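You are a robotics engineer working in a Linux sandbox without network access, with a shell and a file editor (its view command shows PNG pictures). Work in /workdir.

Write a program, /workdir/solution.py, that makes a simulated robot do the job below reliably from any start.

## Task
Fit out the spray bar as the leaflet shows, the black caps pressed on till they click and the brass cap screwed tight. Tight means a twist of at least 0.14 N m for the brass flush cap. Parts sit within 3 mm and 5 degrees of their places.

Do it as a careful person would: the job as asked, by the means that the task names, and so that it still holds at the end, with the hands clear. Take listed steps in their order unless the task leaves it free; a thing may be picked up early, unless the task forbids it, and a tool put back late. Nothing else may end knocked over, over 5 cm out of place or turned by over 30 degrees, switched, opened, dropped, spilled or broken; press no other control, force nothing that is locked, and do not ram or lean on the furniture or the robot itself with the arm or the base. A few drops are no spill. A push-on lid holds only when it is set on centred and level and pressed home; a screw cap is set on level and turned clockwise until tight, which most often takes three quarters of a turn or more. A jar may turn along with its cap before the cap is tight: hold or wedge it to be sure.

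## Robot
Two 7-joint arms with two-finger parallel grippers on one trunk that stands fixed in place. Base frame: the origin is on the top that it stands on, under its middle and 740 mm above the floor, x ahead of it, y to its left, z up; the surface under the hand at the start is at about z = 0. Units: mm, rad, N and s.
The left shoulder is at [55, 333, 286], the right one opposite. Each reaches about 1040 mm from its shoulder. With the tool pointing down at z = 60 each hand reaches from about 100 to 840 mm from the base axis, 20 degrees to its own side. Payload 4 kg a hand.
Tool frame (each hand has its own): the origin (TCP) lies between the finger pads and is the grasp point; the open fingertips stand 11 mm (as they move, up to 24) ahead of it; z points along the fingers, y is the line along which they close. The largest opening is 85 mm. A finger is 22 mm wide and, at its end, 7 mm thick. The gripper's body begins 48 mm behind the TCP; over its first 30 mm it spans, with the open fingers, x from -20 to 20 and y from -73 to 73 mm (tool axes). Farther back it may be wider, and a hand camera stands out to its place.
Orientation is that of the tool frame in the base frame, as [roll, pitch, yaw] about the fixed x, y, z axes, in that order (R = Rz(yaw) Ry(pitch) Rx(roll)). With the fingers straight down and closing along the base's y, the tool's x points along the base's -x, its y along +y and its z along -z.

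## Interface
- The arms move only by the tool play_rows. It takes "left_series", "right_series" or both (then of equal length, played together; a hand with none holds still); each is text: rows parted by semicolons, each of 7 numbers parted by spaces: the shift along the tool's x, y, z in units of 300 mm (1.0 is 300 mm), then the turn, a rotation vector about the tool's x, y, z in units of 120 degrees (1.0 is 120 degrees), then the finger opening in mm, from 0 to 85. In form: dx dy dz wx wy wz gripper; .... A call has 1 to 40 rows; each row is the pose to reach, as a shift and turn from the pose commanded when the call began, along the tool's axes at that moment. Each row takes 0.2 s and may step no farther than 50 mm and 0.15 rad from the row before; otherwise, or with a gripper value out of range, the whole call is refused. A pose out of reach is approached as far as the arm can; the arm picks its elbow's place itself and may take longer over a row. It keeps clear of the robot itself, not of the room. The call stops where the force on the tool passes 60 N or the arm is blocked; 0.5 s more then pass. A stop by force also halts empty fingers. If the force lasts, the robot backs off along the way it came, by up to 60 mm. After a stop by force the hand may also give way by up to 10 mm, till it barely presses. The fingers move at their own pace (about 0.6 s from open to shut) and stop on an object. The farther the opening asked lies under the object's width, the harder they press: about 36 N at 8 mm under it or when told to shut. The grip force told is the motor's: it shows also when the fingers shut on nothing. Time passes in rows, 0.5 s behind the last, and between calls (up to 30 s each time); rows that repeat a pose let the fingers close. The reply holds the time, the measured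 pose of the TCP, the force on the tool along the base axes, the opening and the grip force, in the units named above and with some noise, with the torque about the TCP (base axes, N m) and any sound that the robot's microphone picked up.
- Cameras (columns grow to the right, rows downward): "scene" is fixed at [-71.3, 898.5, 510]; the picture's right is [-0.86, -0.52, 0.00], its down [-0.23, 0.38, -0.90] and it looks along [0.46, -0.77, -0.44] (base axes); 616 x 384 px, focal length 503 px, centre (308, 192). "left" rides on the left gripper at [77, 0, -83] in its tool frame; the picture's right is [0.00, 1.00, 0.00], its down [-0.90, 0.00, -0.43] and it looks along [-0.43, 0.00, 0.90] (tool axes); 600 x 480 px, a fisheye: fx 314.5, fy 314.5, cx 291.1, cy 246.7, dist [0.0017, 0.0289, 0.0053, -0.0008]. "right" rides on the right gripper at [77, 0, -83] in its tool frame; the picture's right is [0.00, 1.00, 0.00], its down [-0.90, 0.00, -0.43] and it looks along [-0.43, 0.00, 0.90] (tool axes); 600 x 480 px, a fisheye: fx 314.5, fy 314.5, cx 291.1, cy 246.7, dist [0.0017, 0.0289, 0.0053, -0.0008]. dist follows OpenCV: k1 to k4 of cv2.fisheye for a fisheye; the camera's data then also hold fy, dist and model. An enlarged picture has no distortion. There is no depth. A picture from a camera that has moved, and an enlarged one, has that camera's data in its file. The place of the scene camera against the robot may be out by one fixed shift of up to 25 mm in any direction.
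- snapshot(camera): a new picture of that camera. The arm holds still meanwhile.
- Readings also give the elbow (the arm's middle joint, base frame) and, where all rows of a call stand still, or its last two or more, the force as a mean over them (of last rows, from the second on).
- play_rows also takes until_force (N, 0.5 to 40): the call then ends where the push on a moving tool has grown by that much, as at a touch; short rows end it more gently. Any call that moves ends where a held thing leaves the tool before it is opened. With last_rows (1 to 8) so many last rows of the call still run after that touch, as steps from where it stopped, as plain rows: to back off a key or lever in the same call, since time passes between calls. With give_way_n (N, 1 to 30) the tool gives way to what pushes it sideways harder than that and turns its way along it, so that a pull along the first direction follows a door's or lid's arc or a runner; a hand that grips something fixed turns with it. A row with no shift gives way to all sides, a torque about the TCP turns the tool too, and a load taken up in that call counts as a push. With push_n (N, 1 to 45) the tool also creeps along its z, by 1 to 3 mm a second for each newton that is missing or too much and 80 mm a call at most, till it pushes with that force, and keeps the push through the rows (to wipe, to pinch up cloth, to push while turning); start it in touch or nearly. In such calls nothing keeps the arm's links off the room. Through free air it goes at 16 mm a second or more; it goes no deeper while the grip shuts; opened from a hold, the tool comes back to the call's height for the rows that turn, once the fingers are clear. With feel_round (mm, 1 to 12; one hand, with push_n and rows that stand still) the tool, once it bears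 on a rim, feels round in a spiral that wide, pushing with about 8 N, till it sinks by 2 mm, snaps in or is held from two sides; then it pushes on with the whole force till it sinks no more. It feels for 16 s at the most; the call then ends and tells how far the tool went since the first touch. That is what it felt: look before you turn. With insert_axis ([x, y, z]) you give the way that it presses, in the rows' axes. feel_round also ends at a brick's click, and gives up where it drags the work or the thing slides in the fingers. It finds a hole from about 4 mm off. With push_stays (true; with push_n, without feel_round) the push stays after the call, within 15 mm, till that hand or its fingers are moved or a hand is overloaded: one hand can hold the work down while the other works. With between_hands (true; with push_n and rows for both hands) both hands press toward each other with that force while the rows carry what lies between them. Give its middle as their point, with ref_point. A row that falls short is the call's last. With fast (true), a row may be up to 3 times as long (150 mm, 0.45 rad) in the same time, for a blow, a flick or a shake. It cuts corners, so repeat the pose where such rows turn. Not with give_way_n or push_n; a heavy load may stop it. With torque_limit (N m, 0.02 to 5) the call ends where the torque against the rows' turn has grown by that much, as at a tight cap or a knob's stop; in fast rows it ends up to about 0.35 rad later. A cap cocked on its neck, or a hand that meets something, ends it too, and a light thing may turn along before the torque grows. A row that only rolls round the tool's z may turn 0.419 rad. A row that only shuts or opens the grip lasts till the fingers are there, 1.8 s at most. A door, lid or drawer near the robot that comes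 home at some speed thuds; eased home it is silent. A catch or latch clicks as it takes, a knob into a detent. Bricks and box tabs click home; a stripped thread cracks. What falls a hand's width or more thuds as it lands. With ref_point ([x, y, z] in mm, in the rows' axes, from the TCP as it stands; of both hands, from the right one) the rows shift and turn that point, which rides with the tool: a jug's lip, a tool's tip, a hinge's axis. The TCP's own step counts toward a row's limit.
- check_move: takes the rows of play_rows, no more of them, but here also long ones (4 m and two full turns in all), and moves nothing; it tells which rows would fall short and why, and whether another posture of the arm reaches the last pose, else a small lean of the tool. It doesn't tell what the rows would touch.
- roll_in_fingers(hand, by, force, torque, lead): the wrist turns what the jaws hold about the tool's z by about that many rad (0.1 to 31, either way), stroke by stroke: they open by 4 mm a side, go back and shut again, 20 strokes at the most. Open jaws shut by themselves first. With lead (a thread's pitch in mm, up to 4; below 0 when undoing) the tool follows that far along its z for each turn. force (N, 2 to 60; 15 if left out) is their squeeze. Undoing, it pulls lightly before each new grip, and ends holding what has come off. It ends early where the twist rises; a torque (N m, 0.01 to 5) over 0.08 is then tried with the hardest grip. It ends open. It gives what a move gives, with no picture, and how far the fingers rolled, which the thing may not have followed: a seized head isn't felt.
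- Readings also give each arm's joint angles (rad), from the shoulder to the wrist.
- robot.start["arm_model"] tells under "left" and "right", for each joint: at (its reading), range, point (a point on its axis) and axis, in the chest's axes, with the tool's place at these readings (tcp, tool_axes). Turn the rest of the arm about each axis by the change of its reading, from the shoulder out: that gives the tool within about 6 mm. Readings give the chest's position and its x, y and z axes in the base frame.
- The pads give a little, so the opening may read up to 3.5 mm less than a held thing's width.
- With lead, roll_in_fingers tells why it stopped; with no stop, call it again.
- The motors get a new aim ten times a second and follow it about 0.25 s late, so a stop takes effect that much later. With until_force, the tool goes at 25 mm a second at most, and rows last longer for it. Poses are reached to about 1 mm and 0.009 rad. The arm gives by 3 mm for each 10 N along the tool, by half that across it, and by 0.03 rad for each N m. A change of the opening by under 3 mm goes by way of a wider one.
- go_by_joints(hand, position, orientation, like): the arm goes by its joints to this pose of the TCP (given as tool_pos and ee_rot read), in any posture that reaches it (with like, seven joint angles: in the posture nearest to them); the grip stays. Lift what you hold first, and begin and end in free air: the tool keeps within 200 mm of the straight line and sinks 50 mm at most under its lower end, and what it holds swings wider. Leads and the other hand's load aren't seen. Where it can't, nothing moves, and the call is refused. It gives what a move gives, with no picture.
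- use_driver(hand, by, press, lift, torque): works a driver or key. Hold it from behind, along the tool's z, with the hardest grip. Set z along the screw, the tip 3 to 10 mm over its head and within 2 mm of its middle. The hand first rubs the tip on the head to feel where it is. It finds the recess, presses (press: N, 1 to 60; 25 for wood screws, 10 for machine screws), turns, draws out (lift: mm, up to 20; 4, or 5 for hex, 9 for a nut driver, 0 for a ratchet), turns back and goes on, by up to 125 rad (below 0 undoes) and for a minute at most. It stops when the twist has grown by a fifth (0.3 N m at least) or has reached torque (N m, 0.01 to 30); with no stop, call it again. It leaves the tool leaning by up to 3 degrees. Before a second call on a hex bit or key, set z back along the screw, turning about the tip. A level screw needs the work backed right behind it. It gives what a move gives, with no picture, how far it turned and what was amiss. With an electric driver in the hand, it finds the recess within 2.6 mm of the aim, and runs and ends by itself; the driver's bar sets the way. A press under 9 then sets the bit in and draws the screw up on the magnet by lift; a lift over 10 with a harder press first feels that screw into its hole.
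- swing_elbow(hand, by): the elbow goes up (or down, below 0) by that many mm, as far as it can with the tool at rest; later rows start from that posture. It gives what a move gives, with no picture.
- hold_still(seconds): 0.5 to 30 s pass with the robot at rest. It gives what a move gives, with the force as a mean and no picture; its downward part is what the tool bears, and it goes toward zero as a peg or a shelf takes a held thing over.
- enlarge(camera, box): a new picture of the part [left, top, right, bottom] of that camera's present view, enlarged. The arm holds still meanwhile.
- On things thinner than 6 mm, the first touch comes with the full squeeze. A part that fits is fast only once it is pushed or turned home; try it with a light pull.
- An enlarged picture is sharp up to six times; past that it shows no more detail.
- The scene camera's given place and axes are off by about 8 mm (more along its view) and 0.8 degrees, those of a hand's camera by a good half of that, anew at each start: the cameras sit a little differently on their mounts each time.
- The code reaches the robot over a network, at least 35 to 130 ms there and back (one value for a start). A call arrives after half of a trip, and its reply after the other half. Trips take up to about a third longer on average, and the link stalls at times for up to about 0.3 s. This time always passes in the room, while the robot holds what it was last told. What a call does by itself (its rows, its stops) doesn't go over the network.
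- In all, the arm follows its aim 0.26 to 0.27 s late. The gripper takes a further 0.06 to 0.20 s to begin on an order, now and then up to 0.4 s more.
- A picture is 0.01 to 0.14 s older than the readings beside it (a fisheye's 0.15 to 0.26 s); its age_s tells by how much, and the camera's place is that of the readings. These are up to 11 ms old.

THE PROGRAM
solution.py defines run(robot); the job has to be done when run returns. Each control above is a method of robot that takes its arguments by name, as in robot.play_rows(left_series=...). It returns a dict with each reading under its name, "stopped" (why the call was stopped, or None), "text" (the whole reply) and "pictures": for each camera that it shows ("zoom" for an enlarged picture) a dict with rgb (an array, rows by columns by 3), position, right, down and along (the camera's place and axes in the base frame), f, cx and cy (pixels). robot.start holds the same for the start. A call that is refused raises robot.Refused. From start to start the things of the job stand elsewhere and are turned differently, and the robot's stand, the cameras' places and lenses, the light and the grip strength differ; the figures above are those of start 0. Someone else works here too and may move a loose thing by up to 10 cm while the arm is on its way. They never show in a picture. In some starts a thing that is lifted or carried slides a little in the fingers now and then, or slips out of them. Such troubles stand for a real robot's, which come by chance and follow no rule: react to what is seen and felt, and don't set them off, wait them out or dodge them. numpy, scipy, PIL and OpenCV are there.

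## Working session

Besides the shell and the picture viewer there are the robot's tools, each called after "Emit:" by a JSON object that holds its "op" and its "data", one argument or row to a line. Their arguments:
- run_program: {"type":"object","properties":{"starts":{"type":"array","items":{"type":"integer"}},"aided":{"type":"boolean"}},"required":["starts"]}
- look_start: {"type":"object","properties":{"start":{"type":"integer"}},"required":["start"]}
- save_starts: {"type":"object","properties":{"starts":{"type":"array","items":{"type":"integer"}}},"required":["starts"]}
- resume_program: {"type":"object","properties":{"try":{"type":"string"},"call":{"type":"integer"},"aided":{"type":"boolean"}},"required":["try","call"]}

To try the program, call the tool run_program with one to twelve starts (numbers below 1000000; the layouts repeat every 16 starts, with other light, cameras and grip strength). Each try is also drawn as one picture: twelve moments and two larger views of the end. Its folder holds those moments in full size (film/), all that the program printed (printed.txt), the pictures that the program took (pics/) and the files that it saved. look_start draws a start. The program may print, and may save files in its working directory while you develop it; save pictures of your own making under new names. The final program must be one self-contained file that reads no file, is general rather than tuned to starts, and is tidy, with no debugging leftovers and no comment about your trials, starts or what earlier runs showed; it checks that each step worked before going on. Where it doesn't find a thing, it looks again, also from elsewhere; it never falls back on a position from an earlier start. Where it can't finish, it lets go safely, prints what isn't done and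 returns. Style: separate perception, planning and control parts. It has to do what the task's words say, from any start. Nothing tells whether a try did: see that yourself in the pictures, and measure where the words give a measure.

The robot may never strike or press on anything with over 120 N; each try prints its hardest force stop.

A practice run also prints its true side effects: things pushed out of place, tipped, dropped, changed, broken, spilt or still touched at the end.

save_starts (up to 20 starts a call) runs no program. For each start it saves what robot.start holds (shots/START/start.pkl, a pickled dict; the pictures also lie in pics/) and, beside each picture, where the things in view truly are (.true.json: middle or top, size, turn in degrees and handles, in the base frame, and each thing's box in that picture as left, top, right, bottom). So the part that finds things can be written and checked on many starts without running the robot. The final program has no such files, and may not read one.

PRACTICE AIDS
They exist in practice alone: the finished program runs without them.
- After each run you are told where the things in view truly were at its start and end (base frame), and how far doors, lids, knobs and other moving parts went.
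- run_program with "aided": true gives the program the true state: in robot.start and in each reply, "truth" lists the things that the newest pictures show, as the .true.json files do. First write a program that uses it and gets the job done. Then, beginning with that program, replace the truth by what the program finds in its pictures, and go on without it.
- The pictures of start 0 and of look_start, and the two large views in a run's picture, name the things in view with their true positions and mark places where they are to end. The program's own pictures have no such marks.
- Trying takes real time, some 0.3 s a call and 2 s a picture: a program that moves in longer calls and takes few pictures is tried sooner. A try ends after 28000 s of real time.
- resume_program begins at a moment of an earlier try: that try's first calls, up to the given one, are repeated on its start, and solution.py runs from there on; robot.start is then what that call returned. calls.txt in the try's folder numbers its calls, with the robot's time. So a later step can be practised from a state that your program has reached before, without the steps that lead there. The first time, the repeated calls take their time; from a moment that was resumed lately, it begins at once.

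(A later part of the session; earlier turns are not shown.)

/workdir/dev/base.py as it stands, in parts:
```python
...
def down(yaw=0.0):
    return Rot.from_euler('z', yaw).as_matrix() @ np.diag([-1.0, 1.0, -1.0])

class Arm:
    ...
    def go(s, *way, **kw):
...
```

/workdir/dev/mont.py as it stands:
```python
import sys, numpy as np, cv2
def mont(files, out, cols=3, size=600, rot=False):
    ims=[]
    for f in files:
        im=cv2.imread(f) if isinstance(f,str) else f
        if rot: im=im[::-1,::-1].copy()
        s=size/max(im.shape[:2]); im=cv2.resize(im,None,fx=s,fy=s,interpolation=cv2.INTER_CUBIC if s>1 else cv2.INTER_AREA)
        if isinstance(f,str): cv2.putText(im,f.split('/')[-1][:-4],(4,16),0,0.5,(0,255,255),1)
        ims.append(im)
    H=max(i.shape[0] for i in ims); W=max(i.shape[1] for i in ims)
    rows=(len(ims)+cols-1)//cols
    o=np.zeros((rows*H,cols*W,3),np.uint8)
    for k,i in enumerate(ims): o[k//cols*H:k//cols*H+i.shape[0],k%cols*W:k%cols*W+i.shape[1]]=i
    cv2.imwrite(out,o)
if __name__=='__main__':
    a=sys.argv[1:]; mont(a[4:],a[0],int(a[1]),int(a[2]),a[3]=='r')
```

View /workdir/view/a.png

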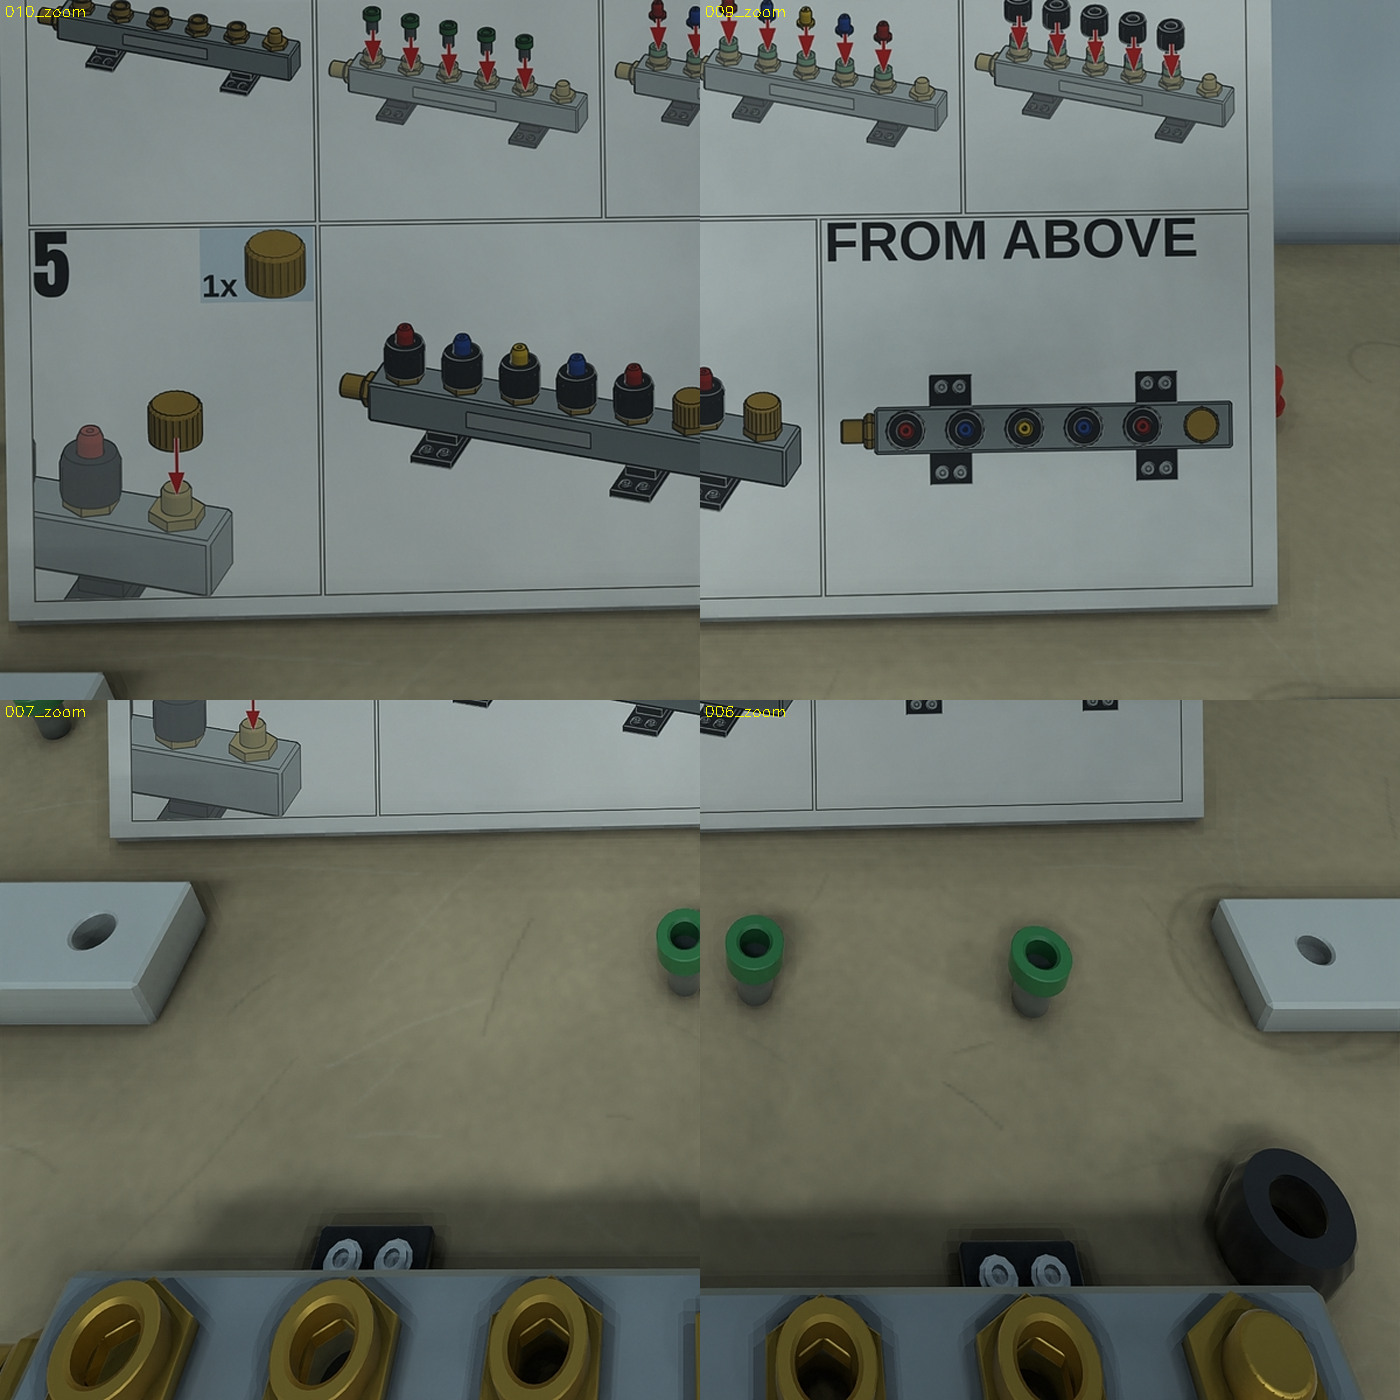

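View /workdir/view/b.png

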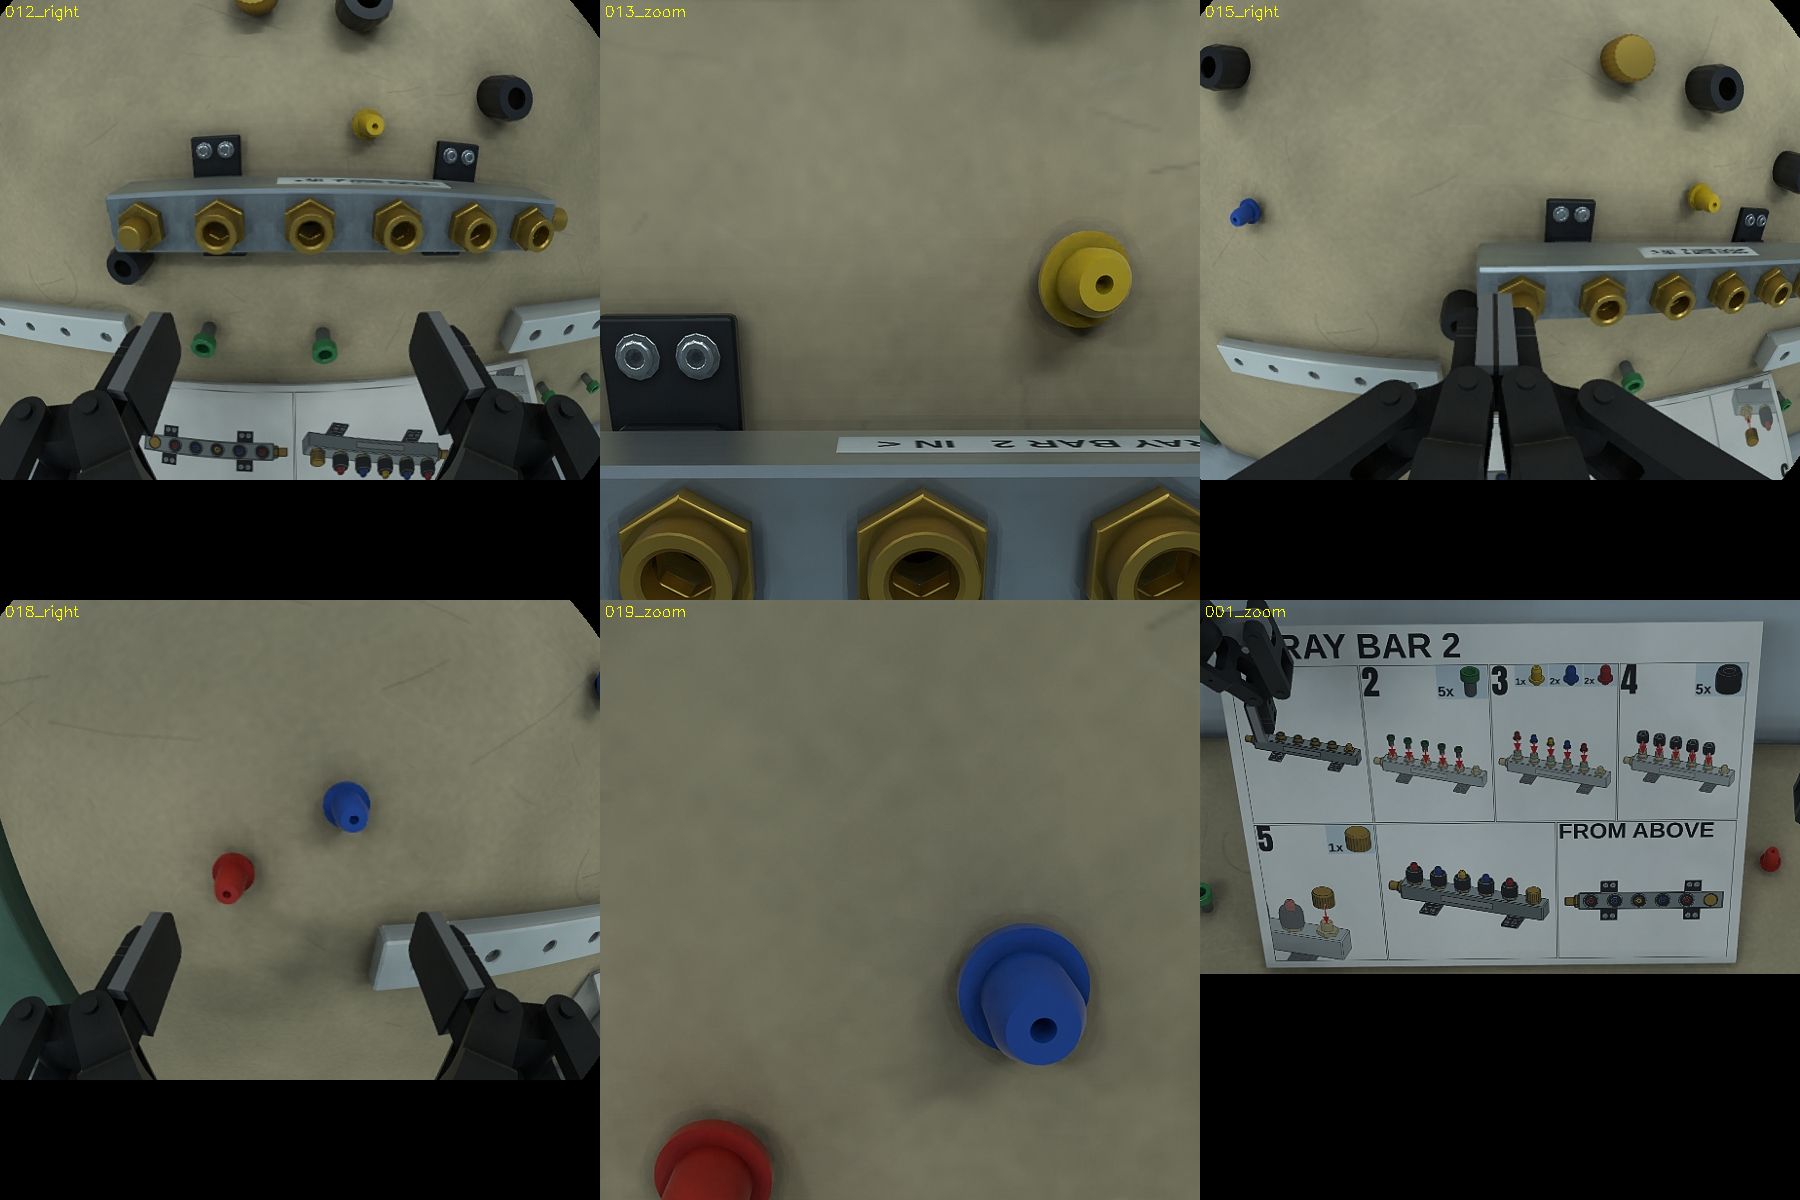

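```bash
cd /workdir
cat >> dev/base.py <<'EOF'

def project(c, P):
    P = np.atleast_2d(P) - c['position']
    x, y, z = P @ c['right'], P @ c['down'], P @ c['along']
    if c.get('model') == 'fisheye':
        r = np.hypot(x, y) + 1e-9; t = np.arctan2(r, z); k = c['dist']
        td = t*(1+k[0]*t**2+k[1]*t**4+k[2]*t**6+k[3]*t**8)
        return np.c_[c['cx']+c['f']*td*x/r, c['cy']+c['fy']*td*y/r]
    return np.c_[c['cx']+c['f']*x/z, c['cy']+c['f']*y/z]
def rays(c, uv):
    uv = np.atleast_2d(uv).astype(float)
    x, y = (uv[:,0]-c['cx'])/c['f'], (uv[:,1]-c['cy'])/c.get('fy', c['f'])
    if c.get('model') == 'fisheye':
        td = np.hypot(x, y)+1e-12; t = td.copy(); k = c['dist']
        for _ in range(12): t = td/(1+k[0]*t**2+k[1]*t**4+k[2]*t**6+k[3]*t**8)
        d = np.c_[np.sin(t)*x/td, np.sin(t)*y/td, np.cos(t)]
    else:
        d = np.c_[x, y, np.ones(len(x))]; d /= np.linalg.norm(d, axis=1)[:,None]
    return d @ np.array([c['right'], c['down'], c['along']])
def onplane(c, uv, z):
    d = rays(c, uv); return c['position'] + d*((z-c['position'][2])/d[:,2])[:,None]
def tri(obs):
    A = np.zeros((3,3)); b = np.zeros(3)
    for c, uv in obs:
        d = rays(c, uv)[0]; M = np.eye(3)-np.outer(d,d); A += M; b += M @ c['position']
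    return np.linalg.solve(A, b)
def load(path):
    import json
    c = json.load(open(path+'.json'))
    for k in ('position','right','down','along'): c[k] = np.array(c[k])
    c['rgb'] = cv2.imread(path+'.png')[:,:,::-1].copy(); return c
EOF
cd dev; python3 -c "
from base import *
P='../runs/002_start8/pics/'
a,b=load(P+'012_right'),load(P+'015_right')
for u,v in (((216,234),(405,309)),((311,235),(478,305)),((402,235),(534,299))): print(tri([(a,u),(b,v)]))
print(onplane(a,[(130,238),(216,234),(311,235),(402,235),(478,235),(540,236)],65))
for i in range(16):
    s=pickle.load(open(f'../shots/{i}/start.pkl','rb'))
    for n in ('left','right'):
        c=s['pictures'][n]; R=Rot.from_euler('xyz',s[n+'_ee_rot']).as_matrix()
        if n=='left' or i<3: print(i,n,np.round(R.T@(c['position']-s[n+'_tool_pos']),1),np.round(R.T@c['along'],3),c['f'],c['cx'],c['cy'],c['dist'],c['rgb'].shape, s['pictures']['scene']['f'])
"
```

```text
[312.48295882  12.44149998  70.35196443]
[312.43491787  59.51017254  71.51226786]
[312.45510162 106.13362577  70.70695315]
[[316.67322724 -40.02657594  65.        ]
 [314.7920828   10.98116552  65.        ]
 [315.48116219  59.83404314  65.        ]
 [315.22517014 108.27170619  65.        ]
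 [314.67177012 156.4783022   65.        ]
 [314.58635215 207.12832302  65.        ]]
0 left [ 76.9   0.4 -83.1] [-0.43   0.     0.903] 314.5 291.1 246.7 [ 0.0017  0.0289  0.0053 -0.0008] (480, 600, 3) 503.2
0 right [ 76.3  -0.3 -82.5] [-0.429 -0.     0.903] 314.5 291.1 246.7 [ 0.0017  0.0289  0.0053 -0.0008] (480, 600, 3) 503.2
1 left [ 76.5   0.3 -83.1] [-0.432  0.     0.902] 314.5 291.1 246.7 [ 0.0017  0.0289  0.0053 -0.0008] (480, 600, 3) 521.8
1 right [ 76.8  -0.5 -82.1] [-0.431 -0.001  0.902] 314.5 291.1 246.7 [ 0.0017  0.0289  0.0053 -0.0008] (480, 600, 3) 521.8
2 left [ 77.4   0.5 -82.8] [-0.431  0.     0.902] 314.5 291.1 246.7 [ 0.0017  0.0289  0.0053 -0.0008] (480, 600, 3) 452.7
2 right [ 75.8   0.6 -82.3] [-0.43  -0.     0.903] 314.5 291.1 246.7 [ 0.0017  0.0289  0.0053 -0.0008] (480, 600, 3) 452.7
3 left [ 77.5   0.1 -83.3] [-0.43  -0.001  0.903] 314.5 291.1 246.7 [ 0.0017  0.0289  0.0053 -0.0008] (480, 600, 3) 495.4
4 left [ 77.5  -0.  -83.2] [-0.432  0.001  0.902] 314.5 291.1 246.7 [ 0.0017  0.0289  0.0053 -0.0008] (480, 600, 3) 495.9
5 left [ 76.2   0.9 -83.1] [-0.43  -0.003  0.903] 314.5 291.1 246.7 [ 0.0017  0.0289  0.0053 -0.0008] (480, 600, 3) 527.5
6 left [ 77.5  -0.5 -83. ] [-0.43  -0.001  0.903] 314.5 291.1 246.7 [ 0.0017  0.0289  0.0053 -0.0008] (480, 600, 3) 527.5
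7 left [ 77.1   0.5 -82.8] [-0.431  0.002  0.902] 314.5 291.1 246.7 [ 0.0017  0.0289  0.0053 -0.0008] (480, 600, 3) 518.9
8 left [ 77.2   0.5 -83. ] [-0.43   0.     0.903] 314.5 291.1 246.7 [ 0.0017  0.0289  0.0053 -0.0008] (480, 600, 3) 483.4
9 left [ 77.3  -0.5 -83.3] [-0.429 -0.001  0.903] 314.5 291.1 246.7 [ 0.0017  0.0289  0.0053 -0.0008] (480, 600, 3) 469.1
10 left [ 77.2   0.4 -82.8] [-0.431 -0.     0.902] 314.5 291.1 246.7 [ 0.0017  0.0289  0.0053 -0.0008] (480, 600, 3) 475.3
11 left [ 76.9  -0.6 -82.7] [-0.432 -0.001  0.902] 314.5 291.1 246.7 [ 0.0017  0.0289  0.0053 -0.0008] (480, 600, 3) 466.1
12 left [ 77.3  -0.3 -82.9] [-0.43   0.001  0.903] 314.5 291.1 246.7 [ 0.0017  0.0289  0.0053 -0.0008] (480, 600, 3) 527.5
13 left [ 76.6  -0.4 -83.1] [-0.431  0.     0.903] 314.5 291.1 246.7 [ 0.0017  0.0289  0.0053 -0.0008] (480, 600, 3) 473.1
14 left [ 76.9   0.6 -82.6] [-0.431  0.001  0.902] 314.5 291.1 246.7 [ 0.0017  0.0289  0.0053 -0.0008] (480, 600, 3) 433.7
15 left [ 76.1  -0.1 -82.9] [-0.428 -0.     0.904] 314.5 291.1 246.7 [ 0.0017  0.0289  0.0053 -0.0008] (480, 600, 3) 527.5
```

```bash
cd /workdir; cat > dev/e2.py <<'EOF'
LOG=[]
def shot(robot, name, tag, P=None, half=50):
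    r = robot.snapshot(camera=name) if P is None else None
    if P is not None:
        r0 = ARMS[name].r
        Rm = ARMS[name].rot
        c = dict(robot.start['pictures'][name]); c['position']=ARMS[name].pos+Rm@[77,0,-83]
        c['right'],c['down'],c['along']=Rm@[0,1,0],Rm@[-.903,0,-.43],Rm@[-.43,0,.903]
        u,v = project(c,np.array(P,float))[0]
        u=np.clip(u,half,600-half); v=np.clip(v,half,480-half)
        r = robot.enlarge(camera=name, box=[int(u-half),int(v-half),int(u+half),int(v+half)])
    r['tag']=tag; r['hand']=name; LOG.append(r); return r
ARMS={}
def look(T, yaw, pitch, roll, dist, off=0.2):
    R = down(yaw) @ Rot.from_euler('yx',[pitch,roll]).as_matrix()
    a = np.arcsin(.43)-off
    cam = np.array(T,float) - dist*R@[-np.sin(a),0,np.cos(a)]
    return cam - R@[77,0,-83], R
def run(robot):
    L, R = Arm(robot,'left'), Arm(robot,'right'); ARMS.update(left=L,right=R)
    L.go(([350,520,330],down(0.8)))
    T=[313,84,70]
    for A,s in ((R,-1),(L,1)):
        for yaw,pitch,roll,dist in ((0,0,0,230),(0,-0.4,0,200),(0,0.3,0,200),(45,0,0,200),(90,0,0,200),(90,0,0.4,200),(90,0,-0.4,200),(135,0,0,200),(180,0,0,200),(180,0,0,300)):
            p,Rm=look(T,s*np.radians(yaw),pitch,roll,dist)
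            r=A.go((p,Rm)); r=A.go((p,Rm)); print(A.name,yaw,np.round(p,1),A.pos,r[A.name+'_joint angles'])
            shot(robot,A.name,'bar'); shot(robot,A.name,'barz',T,90)
        A.go(([350,s*450,330],down(s*1.57)))
    Rl = down(np.pi/2) @ Rot.from_euler('y',np.pi/2).as_matrix(); print(Rl)
    L.go(([330,300,250],Rl))
    for name,P,z,w in (('strainer',[425,-21],36,20),('tip',[273,-230],33,13),('cap',[169,-228],30,30),('brass',[184,27],26,27)):
        Rg=down(0) if name=='strainer' else down(-np.pi/2)
        R.go(([*P,150],Rg,w+16),([*P,60],Rg,None,30),([*P,z],Rg,None,10))
        R.go(([*P,z],Rg))
        print(name,'at',R.pos,R.force,R.width); shot(robot,'right',name+'_open',[*P,15],55)
        r=R.go((None,None,0),(None,None,0)); print(R.pos,R.force,R.width,r['right_grip_force'])
        shot(robot,'right',name+'_shut',[*P,15],55)
        R.go(([*P,150],),([330,0,290],down(0)))
        shot(robot,'right',name+'_held',[330,0,270],55)
        L.go(([330,90,198],Rl))
        shot(robot,'left',name+'_side',[330,0,275],50)
        if name=='tip':
            shot(robot,'left','hand_side',[330,0,330],150)
        R.go(([330,0,290],down(-np.pi/2)))
        shot(robot,'left',name+'_side2',[330,0,275],50)
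        if name=='tip':
            shot(robot,'left','hand_side2',[330,0,330],150)
        R.go(([330,0,290],Rot.from_euler('x',0.9).as_matrix()@down(-np.pi/2)))
        shot(robot,'left',name+'_under',[330,15,280],50)
        L.go(([330,300,250],Rl))
        R.go(([330,0,290],down(-np.pi/2)),([*P,150],Rg),([*P,z+15],Rg,None,30),([*P,z],Rg,None,5))
        R.go((None,None,w+16)); R.go(([*P,150],))
    pickle.dump(LOG,open('log.pkl','wb'))
EOF
cat dev/base.py dev/e2.py > solution.py
```

```text
(no output)
```

Emit:
{"op": "run_program", "data": {
  "starts": [8]
}}

```text
start 8: the program ran to its end; ended at 182 s after 154 calls; force stops 0; side effects: none; picture: runs/003_start8/film.png
truly, at the start (base frame, mm): nozzle strainer middle [557.0, 468.0, 15.0], turned 102.0 degrees; red nozzle tip middle [378.0, -419.0, 13.0], turned 29.0 degrees; nozzle strainer middle [551.0, 372.0, 15.0], turned -172.0 degrees; blue nozzle tip middle [346.0, -370.0, 13.0], turned 4.0 degrees; nozzle strainer middle [146.0, 330.0, 15.0], turned -116.0 degrees; yellow nozzle tip middle [266.0, 94.0, 13.0], turned 152.0 degrees; nozzle strainer middle [425.0, -21.0, 15.0], turned -153.0 degrees; blue nozzle tip middle [273.0, -230.0, 13.0], turned 130.0 degrees; nozzle strainer middle [430.0, 73.0, 15.0], turned 79.0 degrees; red nozzle tip middle [603.0, -145.0, 13.0], turned -82.0 degrees; quick cap middle [192.0, 89.0, 13.0], turned -60.0 degrees; quick cap middle [127.0, 273.0, 13.0], turned -106.0 degrees; quick cap middle [238.0, 187.0, 13.0], turned 91.0 degrees; quick cap middle [357.0, -72.0, 13.0], turned 153.0 degrees; quick cap middle [169.0, -228.0, 13.0], turned -57.0 degrees; brass flush cap middle [184.0, 27.0, 11.0], turned 157.0 degrees
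truly, at the end (base frame, mm): nozzle strainer middle [557.0, 468.0, 15.0], turned 102.0 degrees; red nozzle tip middle [378.0, -419.0, 13.0], turned 29.0 degrees; nozzle strainer middle [551.0, 372.0, 15.0], turned -172.0 degrees; blue nozzle tip middle [346.0, -370.0, 13.0], turned 4.0 degrees; nozzle strainer middle [146.0, 330.0, 15.0], turned -116.0 degrees; yellow nozzle tip middle [266.0, 94.0, 13.0], turned 152.0 degrees; nozzle strainer middle [426.0, -20.0, 15.0], turned -153.0 degrees; blue nozzle tip middle [273.0, -229.0, 13.0], turned 122.0 degrees; nozzle strainer middle [430.0, 73.0, 15.0], turned 79.0 degrees; quick cap middle [192.0, 89.0, 13.0], turned -60.0 degrees; quick cap middle [127.0, 273.0, 13.0], turned -106.0 degrees; quick cap middle [238.0, 187.0, 13.0], turned 91.0 degrees; quick cap middle [357.0, -72.0, 13.0], turned 153.0 degrees; quick cap middle [169.0, -228.0, 13.0], turned -57.0 degrees; brass flush cap middle [184.0, 27.0, 11.0], turned 157.0 degrees; strainer holder middle [435.0, 380.0, 12.0], turned -90.0 degrees
  86.  210.7] [0.559, 0.642, -0.728, 1.443, 0.44, 1.22, 1.805]
right 0 [296.1  84.  183.4] [297.1  85.  183.2] [0.967, 0.504, -0.469, 1.775, 0.764, 0.977, 1.304]
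right 0 [373.1  84.  167.6] [374.   84.4 168.5] [0.454, 0.885, -0.733, 1.196, 0.291, 1.393, 2.044]
right 45 [333.2  63.8 181.1] [333.1  62.2 180.8] [0.651, 0.569, -0.482, 1.581, 0.288, 1.059, 1.147]
right 90 [313.   55.4 181.1] [312.5  55.1 180.4] [0.791, 0.506, -0.291, 1.644, 0.164, 1.016, 0.433]
right 90 [356.2  55.4 172.3] [356.5  55.3 172.9] [0.555, 0.782, -0.372, 1.264, -0.038, 1.403, 0.724]
right 90 [269.8  55.4 172.3] [268.5  55.8 172.2] [1.395, 0.407, 0.066, 1.918, 0.524, 0.792, -0.133]
right 135 [292.8  63.8 181.1] [292.4  64.2 181.8] [1.075, 0.471, 0.054, 1.667, -0.026, 1.0, -0.225]
right 180 [284.4  84.  181.1] [284.2  84.  181. ] [1.225, 0.506, 0.232, 1.621, -0.134, 1.033, -0.953]
right 180 [308.6  84.  278.1] [309.   82.7 277.6] [1.203, 0.442, 0.279, 1.395, -0.124, 1.325, -0.92]
left 0 [334.3  84.  210.2] [334.9  86.7 210.5] [-0.072, 0.468, -1.107, 1.883, 0.476, 1.082, 1.918]
left 0 [296.1  84.  183.4] [297.   85.  183.1] [0.396, 0.241, -0.852, 2.243, 0.845, 0.785, 1.295]
left 0 [373.1  84.  167.6] [374.7  84.7 168.4] [-0.045, 0.789, -1.026, 1.618, 0.44, 1.293, 2.087]
left 45 [333.2 104.2 181.1] [333.9 104.8 181.2] [0.042, 0.394, -0.841, 1.972, 0.363, 0.932, 1.292]
left 90 [313.  112.6 181.1] [312.9 112.5 180.8] [0.175, 0.297, -0.654, 2.037, 0.23, 0.88, 0.618]
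left 90 [269.8 112.6 172.3] [270. 112. 172.] [0.744, 0.124, -0.469, 2.363, 0.745, 0.656, -0.23]
left 90 [356.2 112.6 172.3] [356.9 113.7 172.4] [0.077, 0.637, -0.63, 1.653, 0.12, 1.278, 0.852]
left 135 [292.8 104.2 181.1] [293.8 103.8 181.7] [0.382, 0.243, -0.457, 2.066, 0.14, 0.859, -0.131]
left 180 [284.4  84.  181.1] [284.4  84.  180.7] [0.567, 0.244, -0.312, 2.049, 0.098, 0.859, -0.934]
left 180 [308.6  84.  278.1] [306.9  84.6 278.9] [0.513, 0.145, -0.305, 1.805, 0.045, 1.196, -0.831]
[[-4.93038066e-32 -1.00000000e+00 -2.22044605e-16]
 [-2.22044605e-16  2.22044605e-16 -1.00000000e+00]
 [ 1.00000000e+00  0.00000000e+00 -2.22044605e-16]]
strainer at [423.6 -21.   36.2] [ 0.9 -0.3  0. ] 36.3
[423.6 -21.   36.2] [0.  0.5 0.7] 19.1 25.8
tip at [ 273.1 -229.8   33.1] [ 0.2  0.4 -0.4] 29.3
[ 273.2 -229.6   33.8] [0.7 0.4 2.8] 13.2 26.0
cap at [ 188.1 -228.3  147.9] [ 0.6 -0.8  0.1] 46.1
[ 188.  -228.4  147.8] [ 0.5 -0.2  0. ] 0.0 21.8
brass at [203.   27.1 143.9] [-0.8 -0.1  0.4] 43.6
[202.5  27.  143.8] [ 0.1 -0.7 -0.6] 0.0 20.9
```

```bash
cd /workdir; ls runs runs/003*; cat runs/003*/printed.txt
```

```text
runs:
002_start8
003_start8

runs/003_start8:
calls.txt
film
film.png
log.pkl
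pics
printed.txt
solution.py
right 0 [334.3  84.  210.2] [337.9  86.  210.7] [0.559, 0.642, -0.728, 1.443, 0.44, 1.22, 1.805]
right 0 [296.1  84.  183.4] [297.1  85.  183.2] [0.967, 0.504, -0.469, 1.775, 0.764, 0.977, 1.304]
right 0 [373.1  84.  167.6] [374.   84.4 168.5] [0.454, 0.885, -0.733, 1.196, 0.291, 1.393, 2.044]
right 45 [333.2  63.8 181.1] [333.1  62.2 180.8] [0.651, 0.569, -0.482, 1.581, 0.288, 1.059, 1.147]
right 90 [313.   55.4 181.1] [312.5  55.1 180.4] [0.791, 0.506, -0.291, 1.644, 0.164, 1.016, 0.433]
right 90 [356.2  55.4 172.3] [356.5  55.3 172.9] [0.555, 0.782, -0.372, 1.264, -0.038, 1.403, 0.724]
right 90 [269.8  55.4 172.3] [268.5  55.8 172.2] [1.395, 0.407, 0.066, 1.918, 0.524, 0.792, -0.133]
right 135 [292.8  63.8 181.1] [292.4  64.2 181.8] [1.075, 0.471, 0.054, 1.667, -0.026, 1.0, -0.225]
right 180 [284.4  84.  181.1] [284.2  84.  181. ] [1.225, 0.506, 0.232, 1.621, -0.134, 1.033, -0.953]
right 180 [308.6  84.  278.1] [309.   82.7 277.6] [1.203, 0.442, 0.279, 1.395, -0.124, 1.325, -0.92]
left 0 [334.3  84.  210.2] [334.9  86.7 210.5] [-0.072, 0.468, -1.107, 1.883, 0.476, 1.082, 1.918]
left 0 [296.1  84.  183.4] [297.   85.  183.1] [0.396, 0.241, -0.852, 2.243, 0.845, 0.785, 1.295]
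left 0 [373.1  84.  167.6] [374.7  84.7 168.4] [-0.045, 0.789, -1.026, 1.618, 0.44, 1.293, 2.087]
left 45 [333.2 104.2 181.1] [333.9 104.8 181.2] [0.042, 0.394, -0.841, 1.972, 0.363, 0.932, 1.292]
left 90 [313.  112.6 181.1] [312.9 112.5 180.8] [0.175, 0.297, -0.654, 2.037, 0.23, 0.88, 0.618]
left 90 [269.8 112.6 172.3] [270. 112. 172.] [0.744, 0.124, -0.469, 2.363, 0.745, 0.656, -0.23]
left 90 [356.2 112.6 172.3] [356.9 113.7 172.4] [0.077, 0.637, -0.63, 1.653, 0.12, 1.278, 0.852]
left 135 [292.8 104.2 181.1] [293.8 103.8 181.7] [0.382, 0.243, -0.457, 2.066, 0.14, 0.859, -0.131]
left 180 [284.4  84.  181.1] [284.4  84.  180.7] [0.567, 0.244, -0.312, 2.049, 0.098, 0.859, -0.934]
left 180 [308.6  84.  278.1] [306.9  84.6 278.9] [0.513, 0.145, -0.305, 1.805, 0.045, 1.196, -0.831]
[[-4.93038066e-32 -1.00000000e+00 -2.22044605e-16]
 [-2.22044605e-16  2.22044605e-16 -1.00000000e+00]
 [ 1.00000000e+00  0.00000000e+00 -2.22044605e-16]]
strainer at [423.6 -21.   36.2] [ 0.9 -0.3  0. ] 36.3
[423.6 -21.   36.2] [0.  0.5 0.7] 19.1 25.8
tip at [ 273.1 -229.8   33.1] [ 0.2  0.4 -0.4] 29.3
[ 273.2 -229.6   33.8] [0.7 0.4 2.8] 13.2 26.0
cap at [ 188.1 -228.3  147.9] [ 0.6 -0.8  0.1] 46.1
[ 188.  -228.4  147.8] [ 0.5 -0.2  0. ] 0.0 21.8
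brass at [203.   27.1 143.9] [-0.8 -0.1  0.4] 43.6
[202.5  27.  143.8] [ 0.1 -0.7 -0.6] 0.0 20.9
```

```bash
cd /workdir; cat > dev/show.py <<'EOF'
import pickle,sys,cv2
from mont import mont
def show(log,sel,out,cols=3,size=500):
    ims=[]
    for r in log:
        if sel(r['tag']):
            im=list(r['pictures'].values())[0]['rgb'][:,:,::-1].copy(); cv2.putText(im,r['tag'],(4,20),0,0.7,(0,255,255),2); ims.append(im)
    mont(ims,out,cols,size)
EOF
cd dev; python3 -c "
from show import *
L=pickle.load(open('../runs/003_start8/log.pkl','rb'))
show(L,lambda t:t.split('_')[0] in('strainer','tip') ,'../view/a.png',4,450)
show(L,lambda t:t.split('_')[0] in('hand',) ,'../view/b.png',2,600)
"
```

```text
(no output)
```

View /workdir/view/a.png

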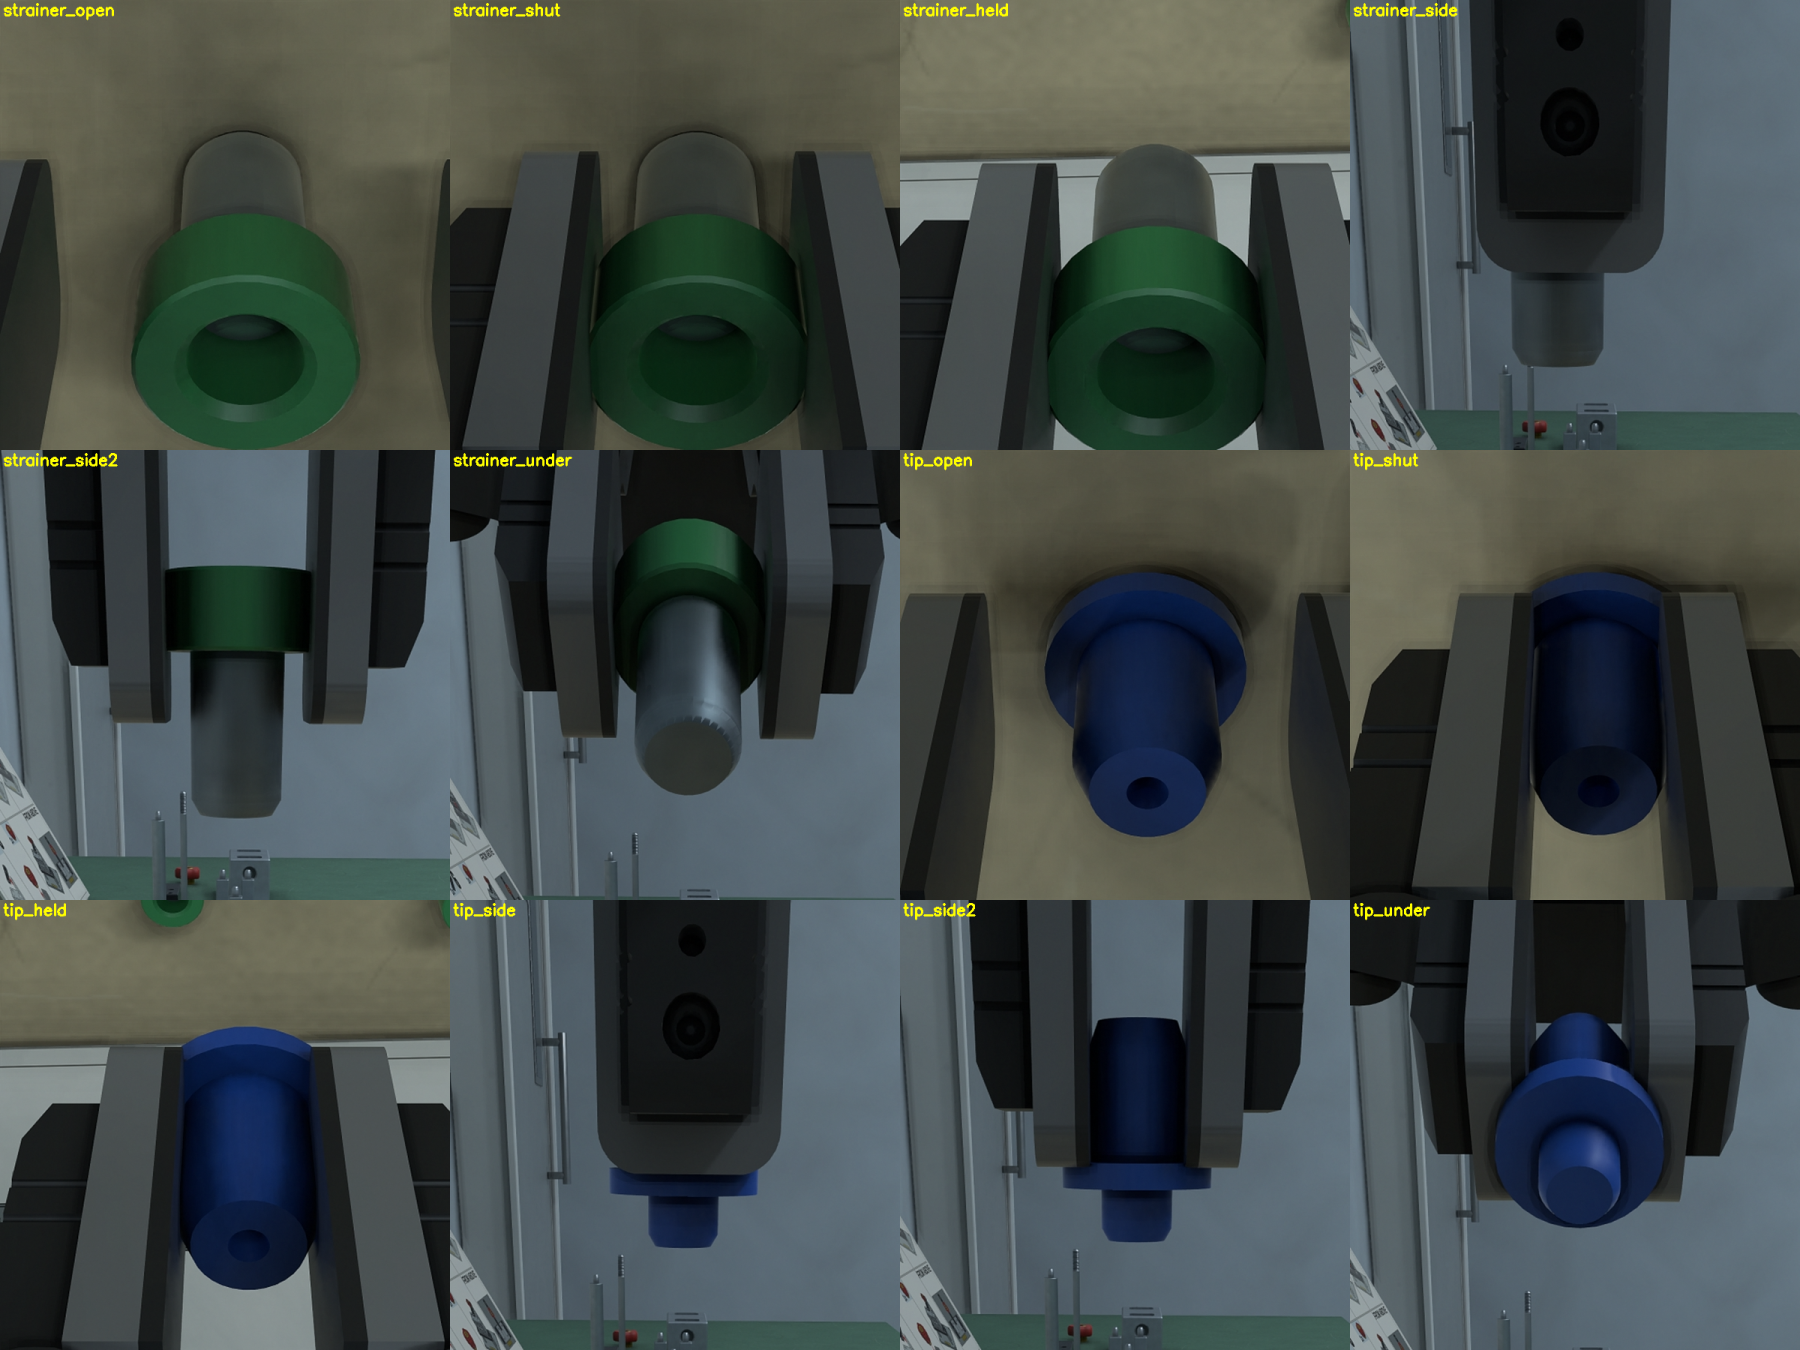

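View /workdir/view/b.png

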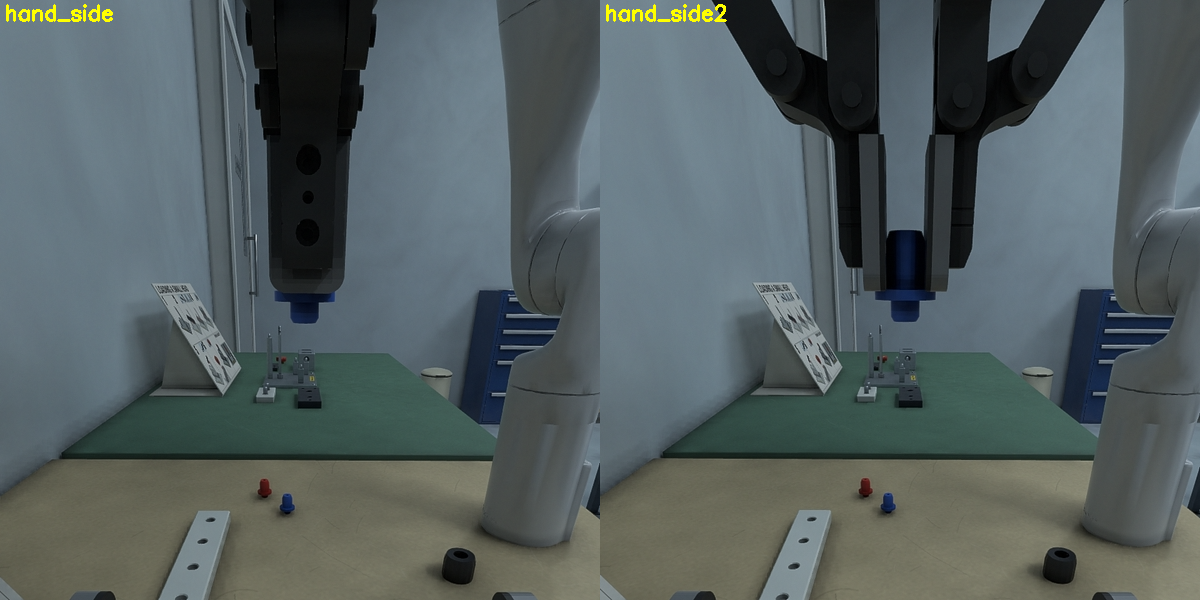

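```bash
cd /workdir/dev; python3 -c "
from show import *
from base import *
L=pickle.load(open('../runs/003_start8/log.pkl','rb'))
B=[r for r in L if r['tag']=='barz']
show([B[i] for i in (0,1,4,5,8,14)],lambda t:True ,'../view/a.png',3,600)
for r in L[:40:2]:
    n=r['hand']; c=r['pictures'][n]; R=Rot.from_euler('xyz',r[n+'_ee_rot']).as_matrix()
    print(n,np.round(R.T@(c['position']-r[n+'_tool_pos']),1),np.round(R.T@c['along'],4),np.round(R.T@c['right'],4))
"
```

```text
Traceback (most recent call last):
  File "<string>", line 8, in <module>
    n=r['hand']; c=r['pictures'][n]; R=Rot.from_euler('xyz',r[n+'_ee_rot']).as_matrix()
                                                            ~^^^^^^^^^^^^^
KeyError: 'right_ee_rot'
```

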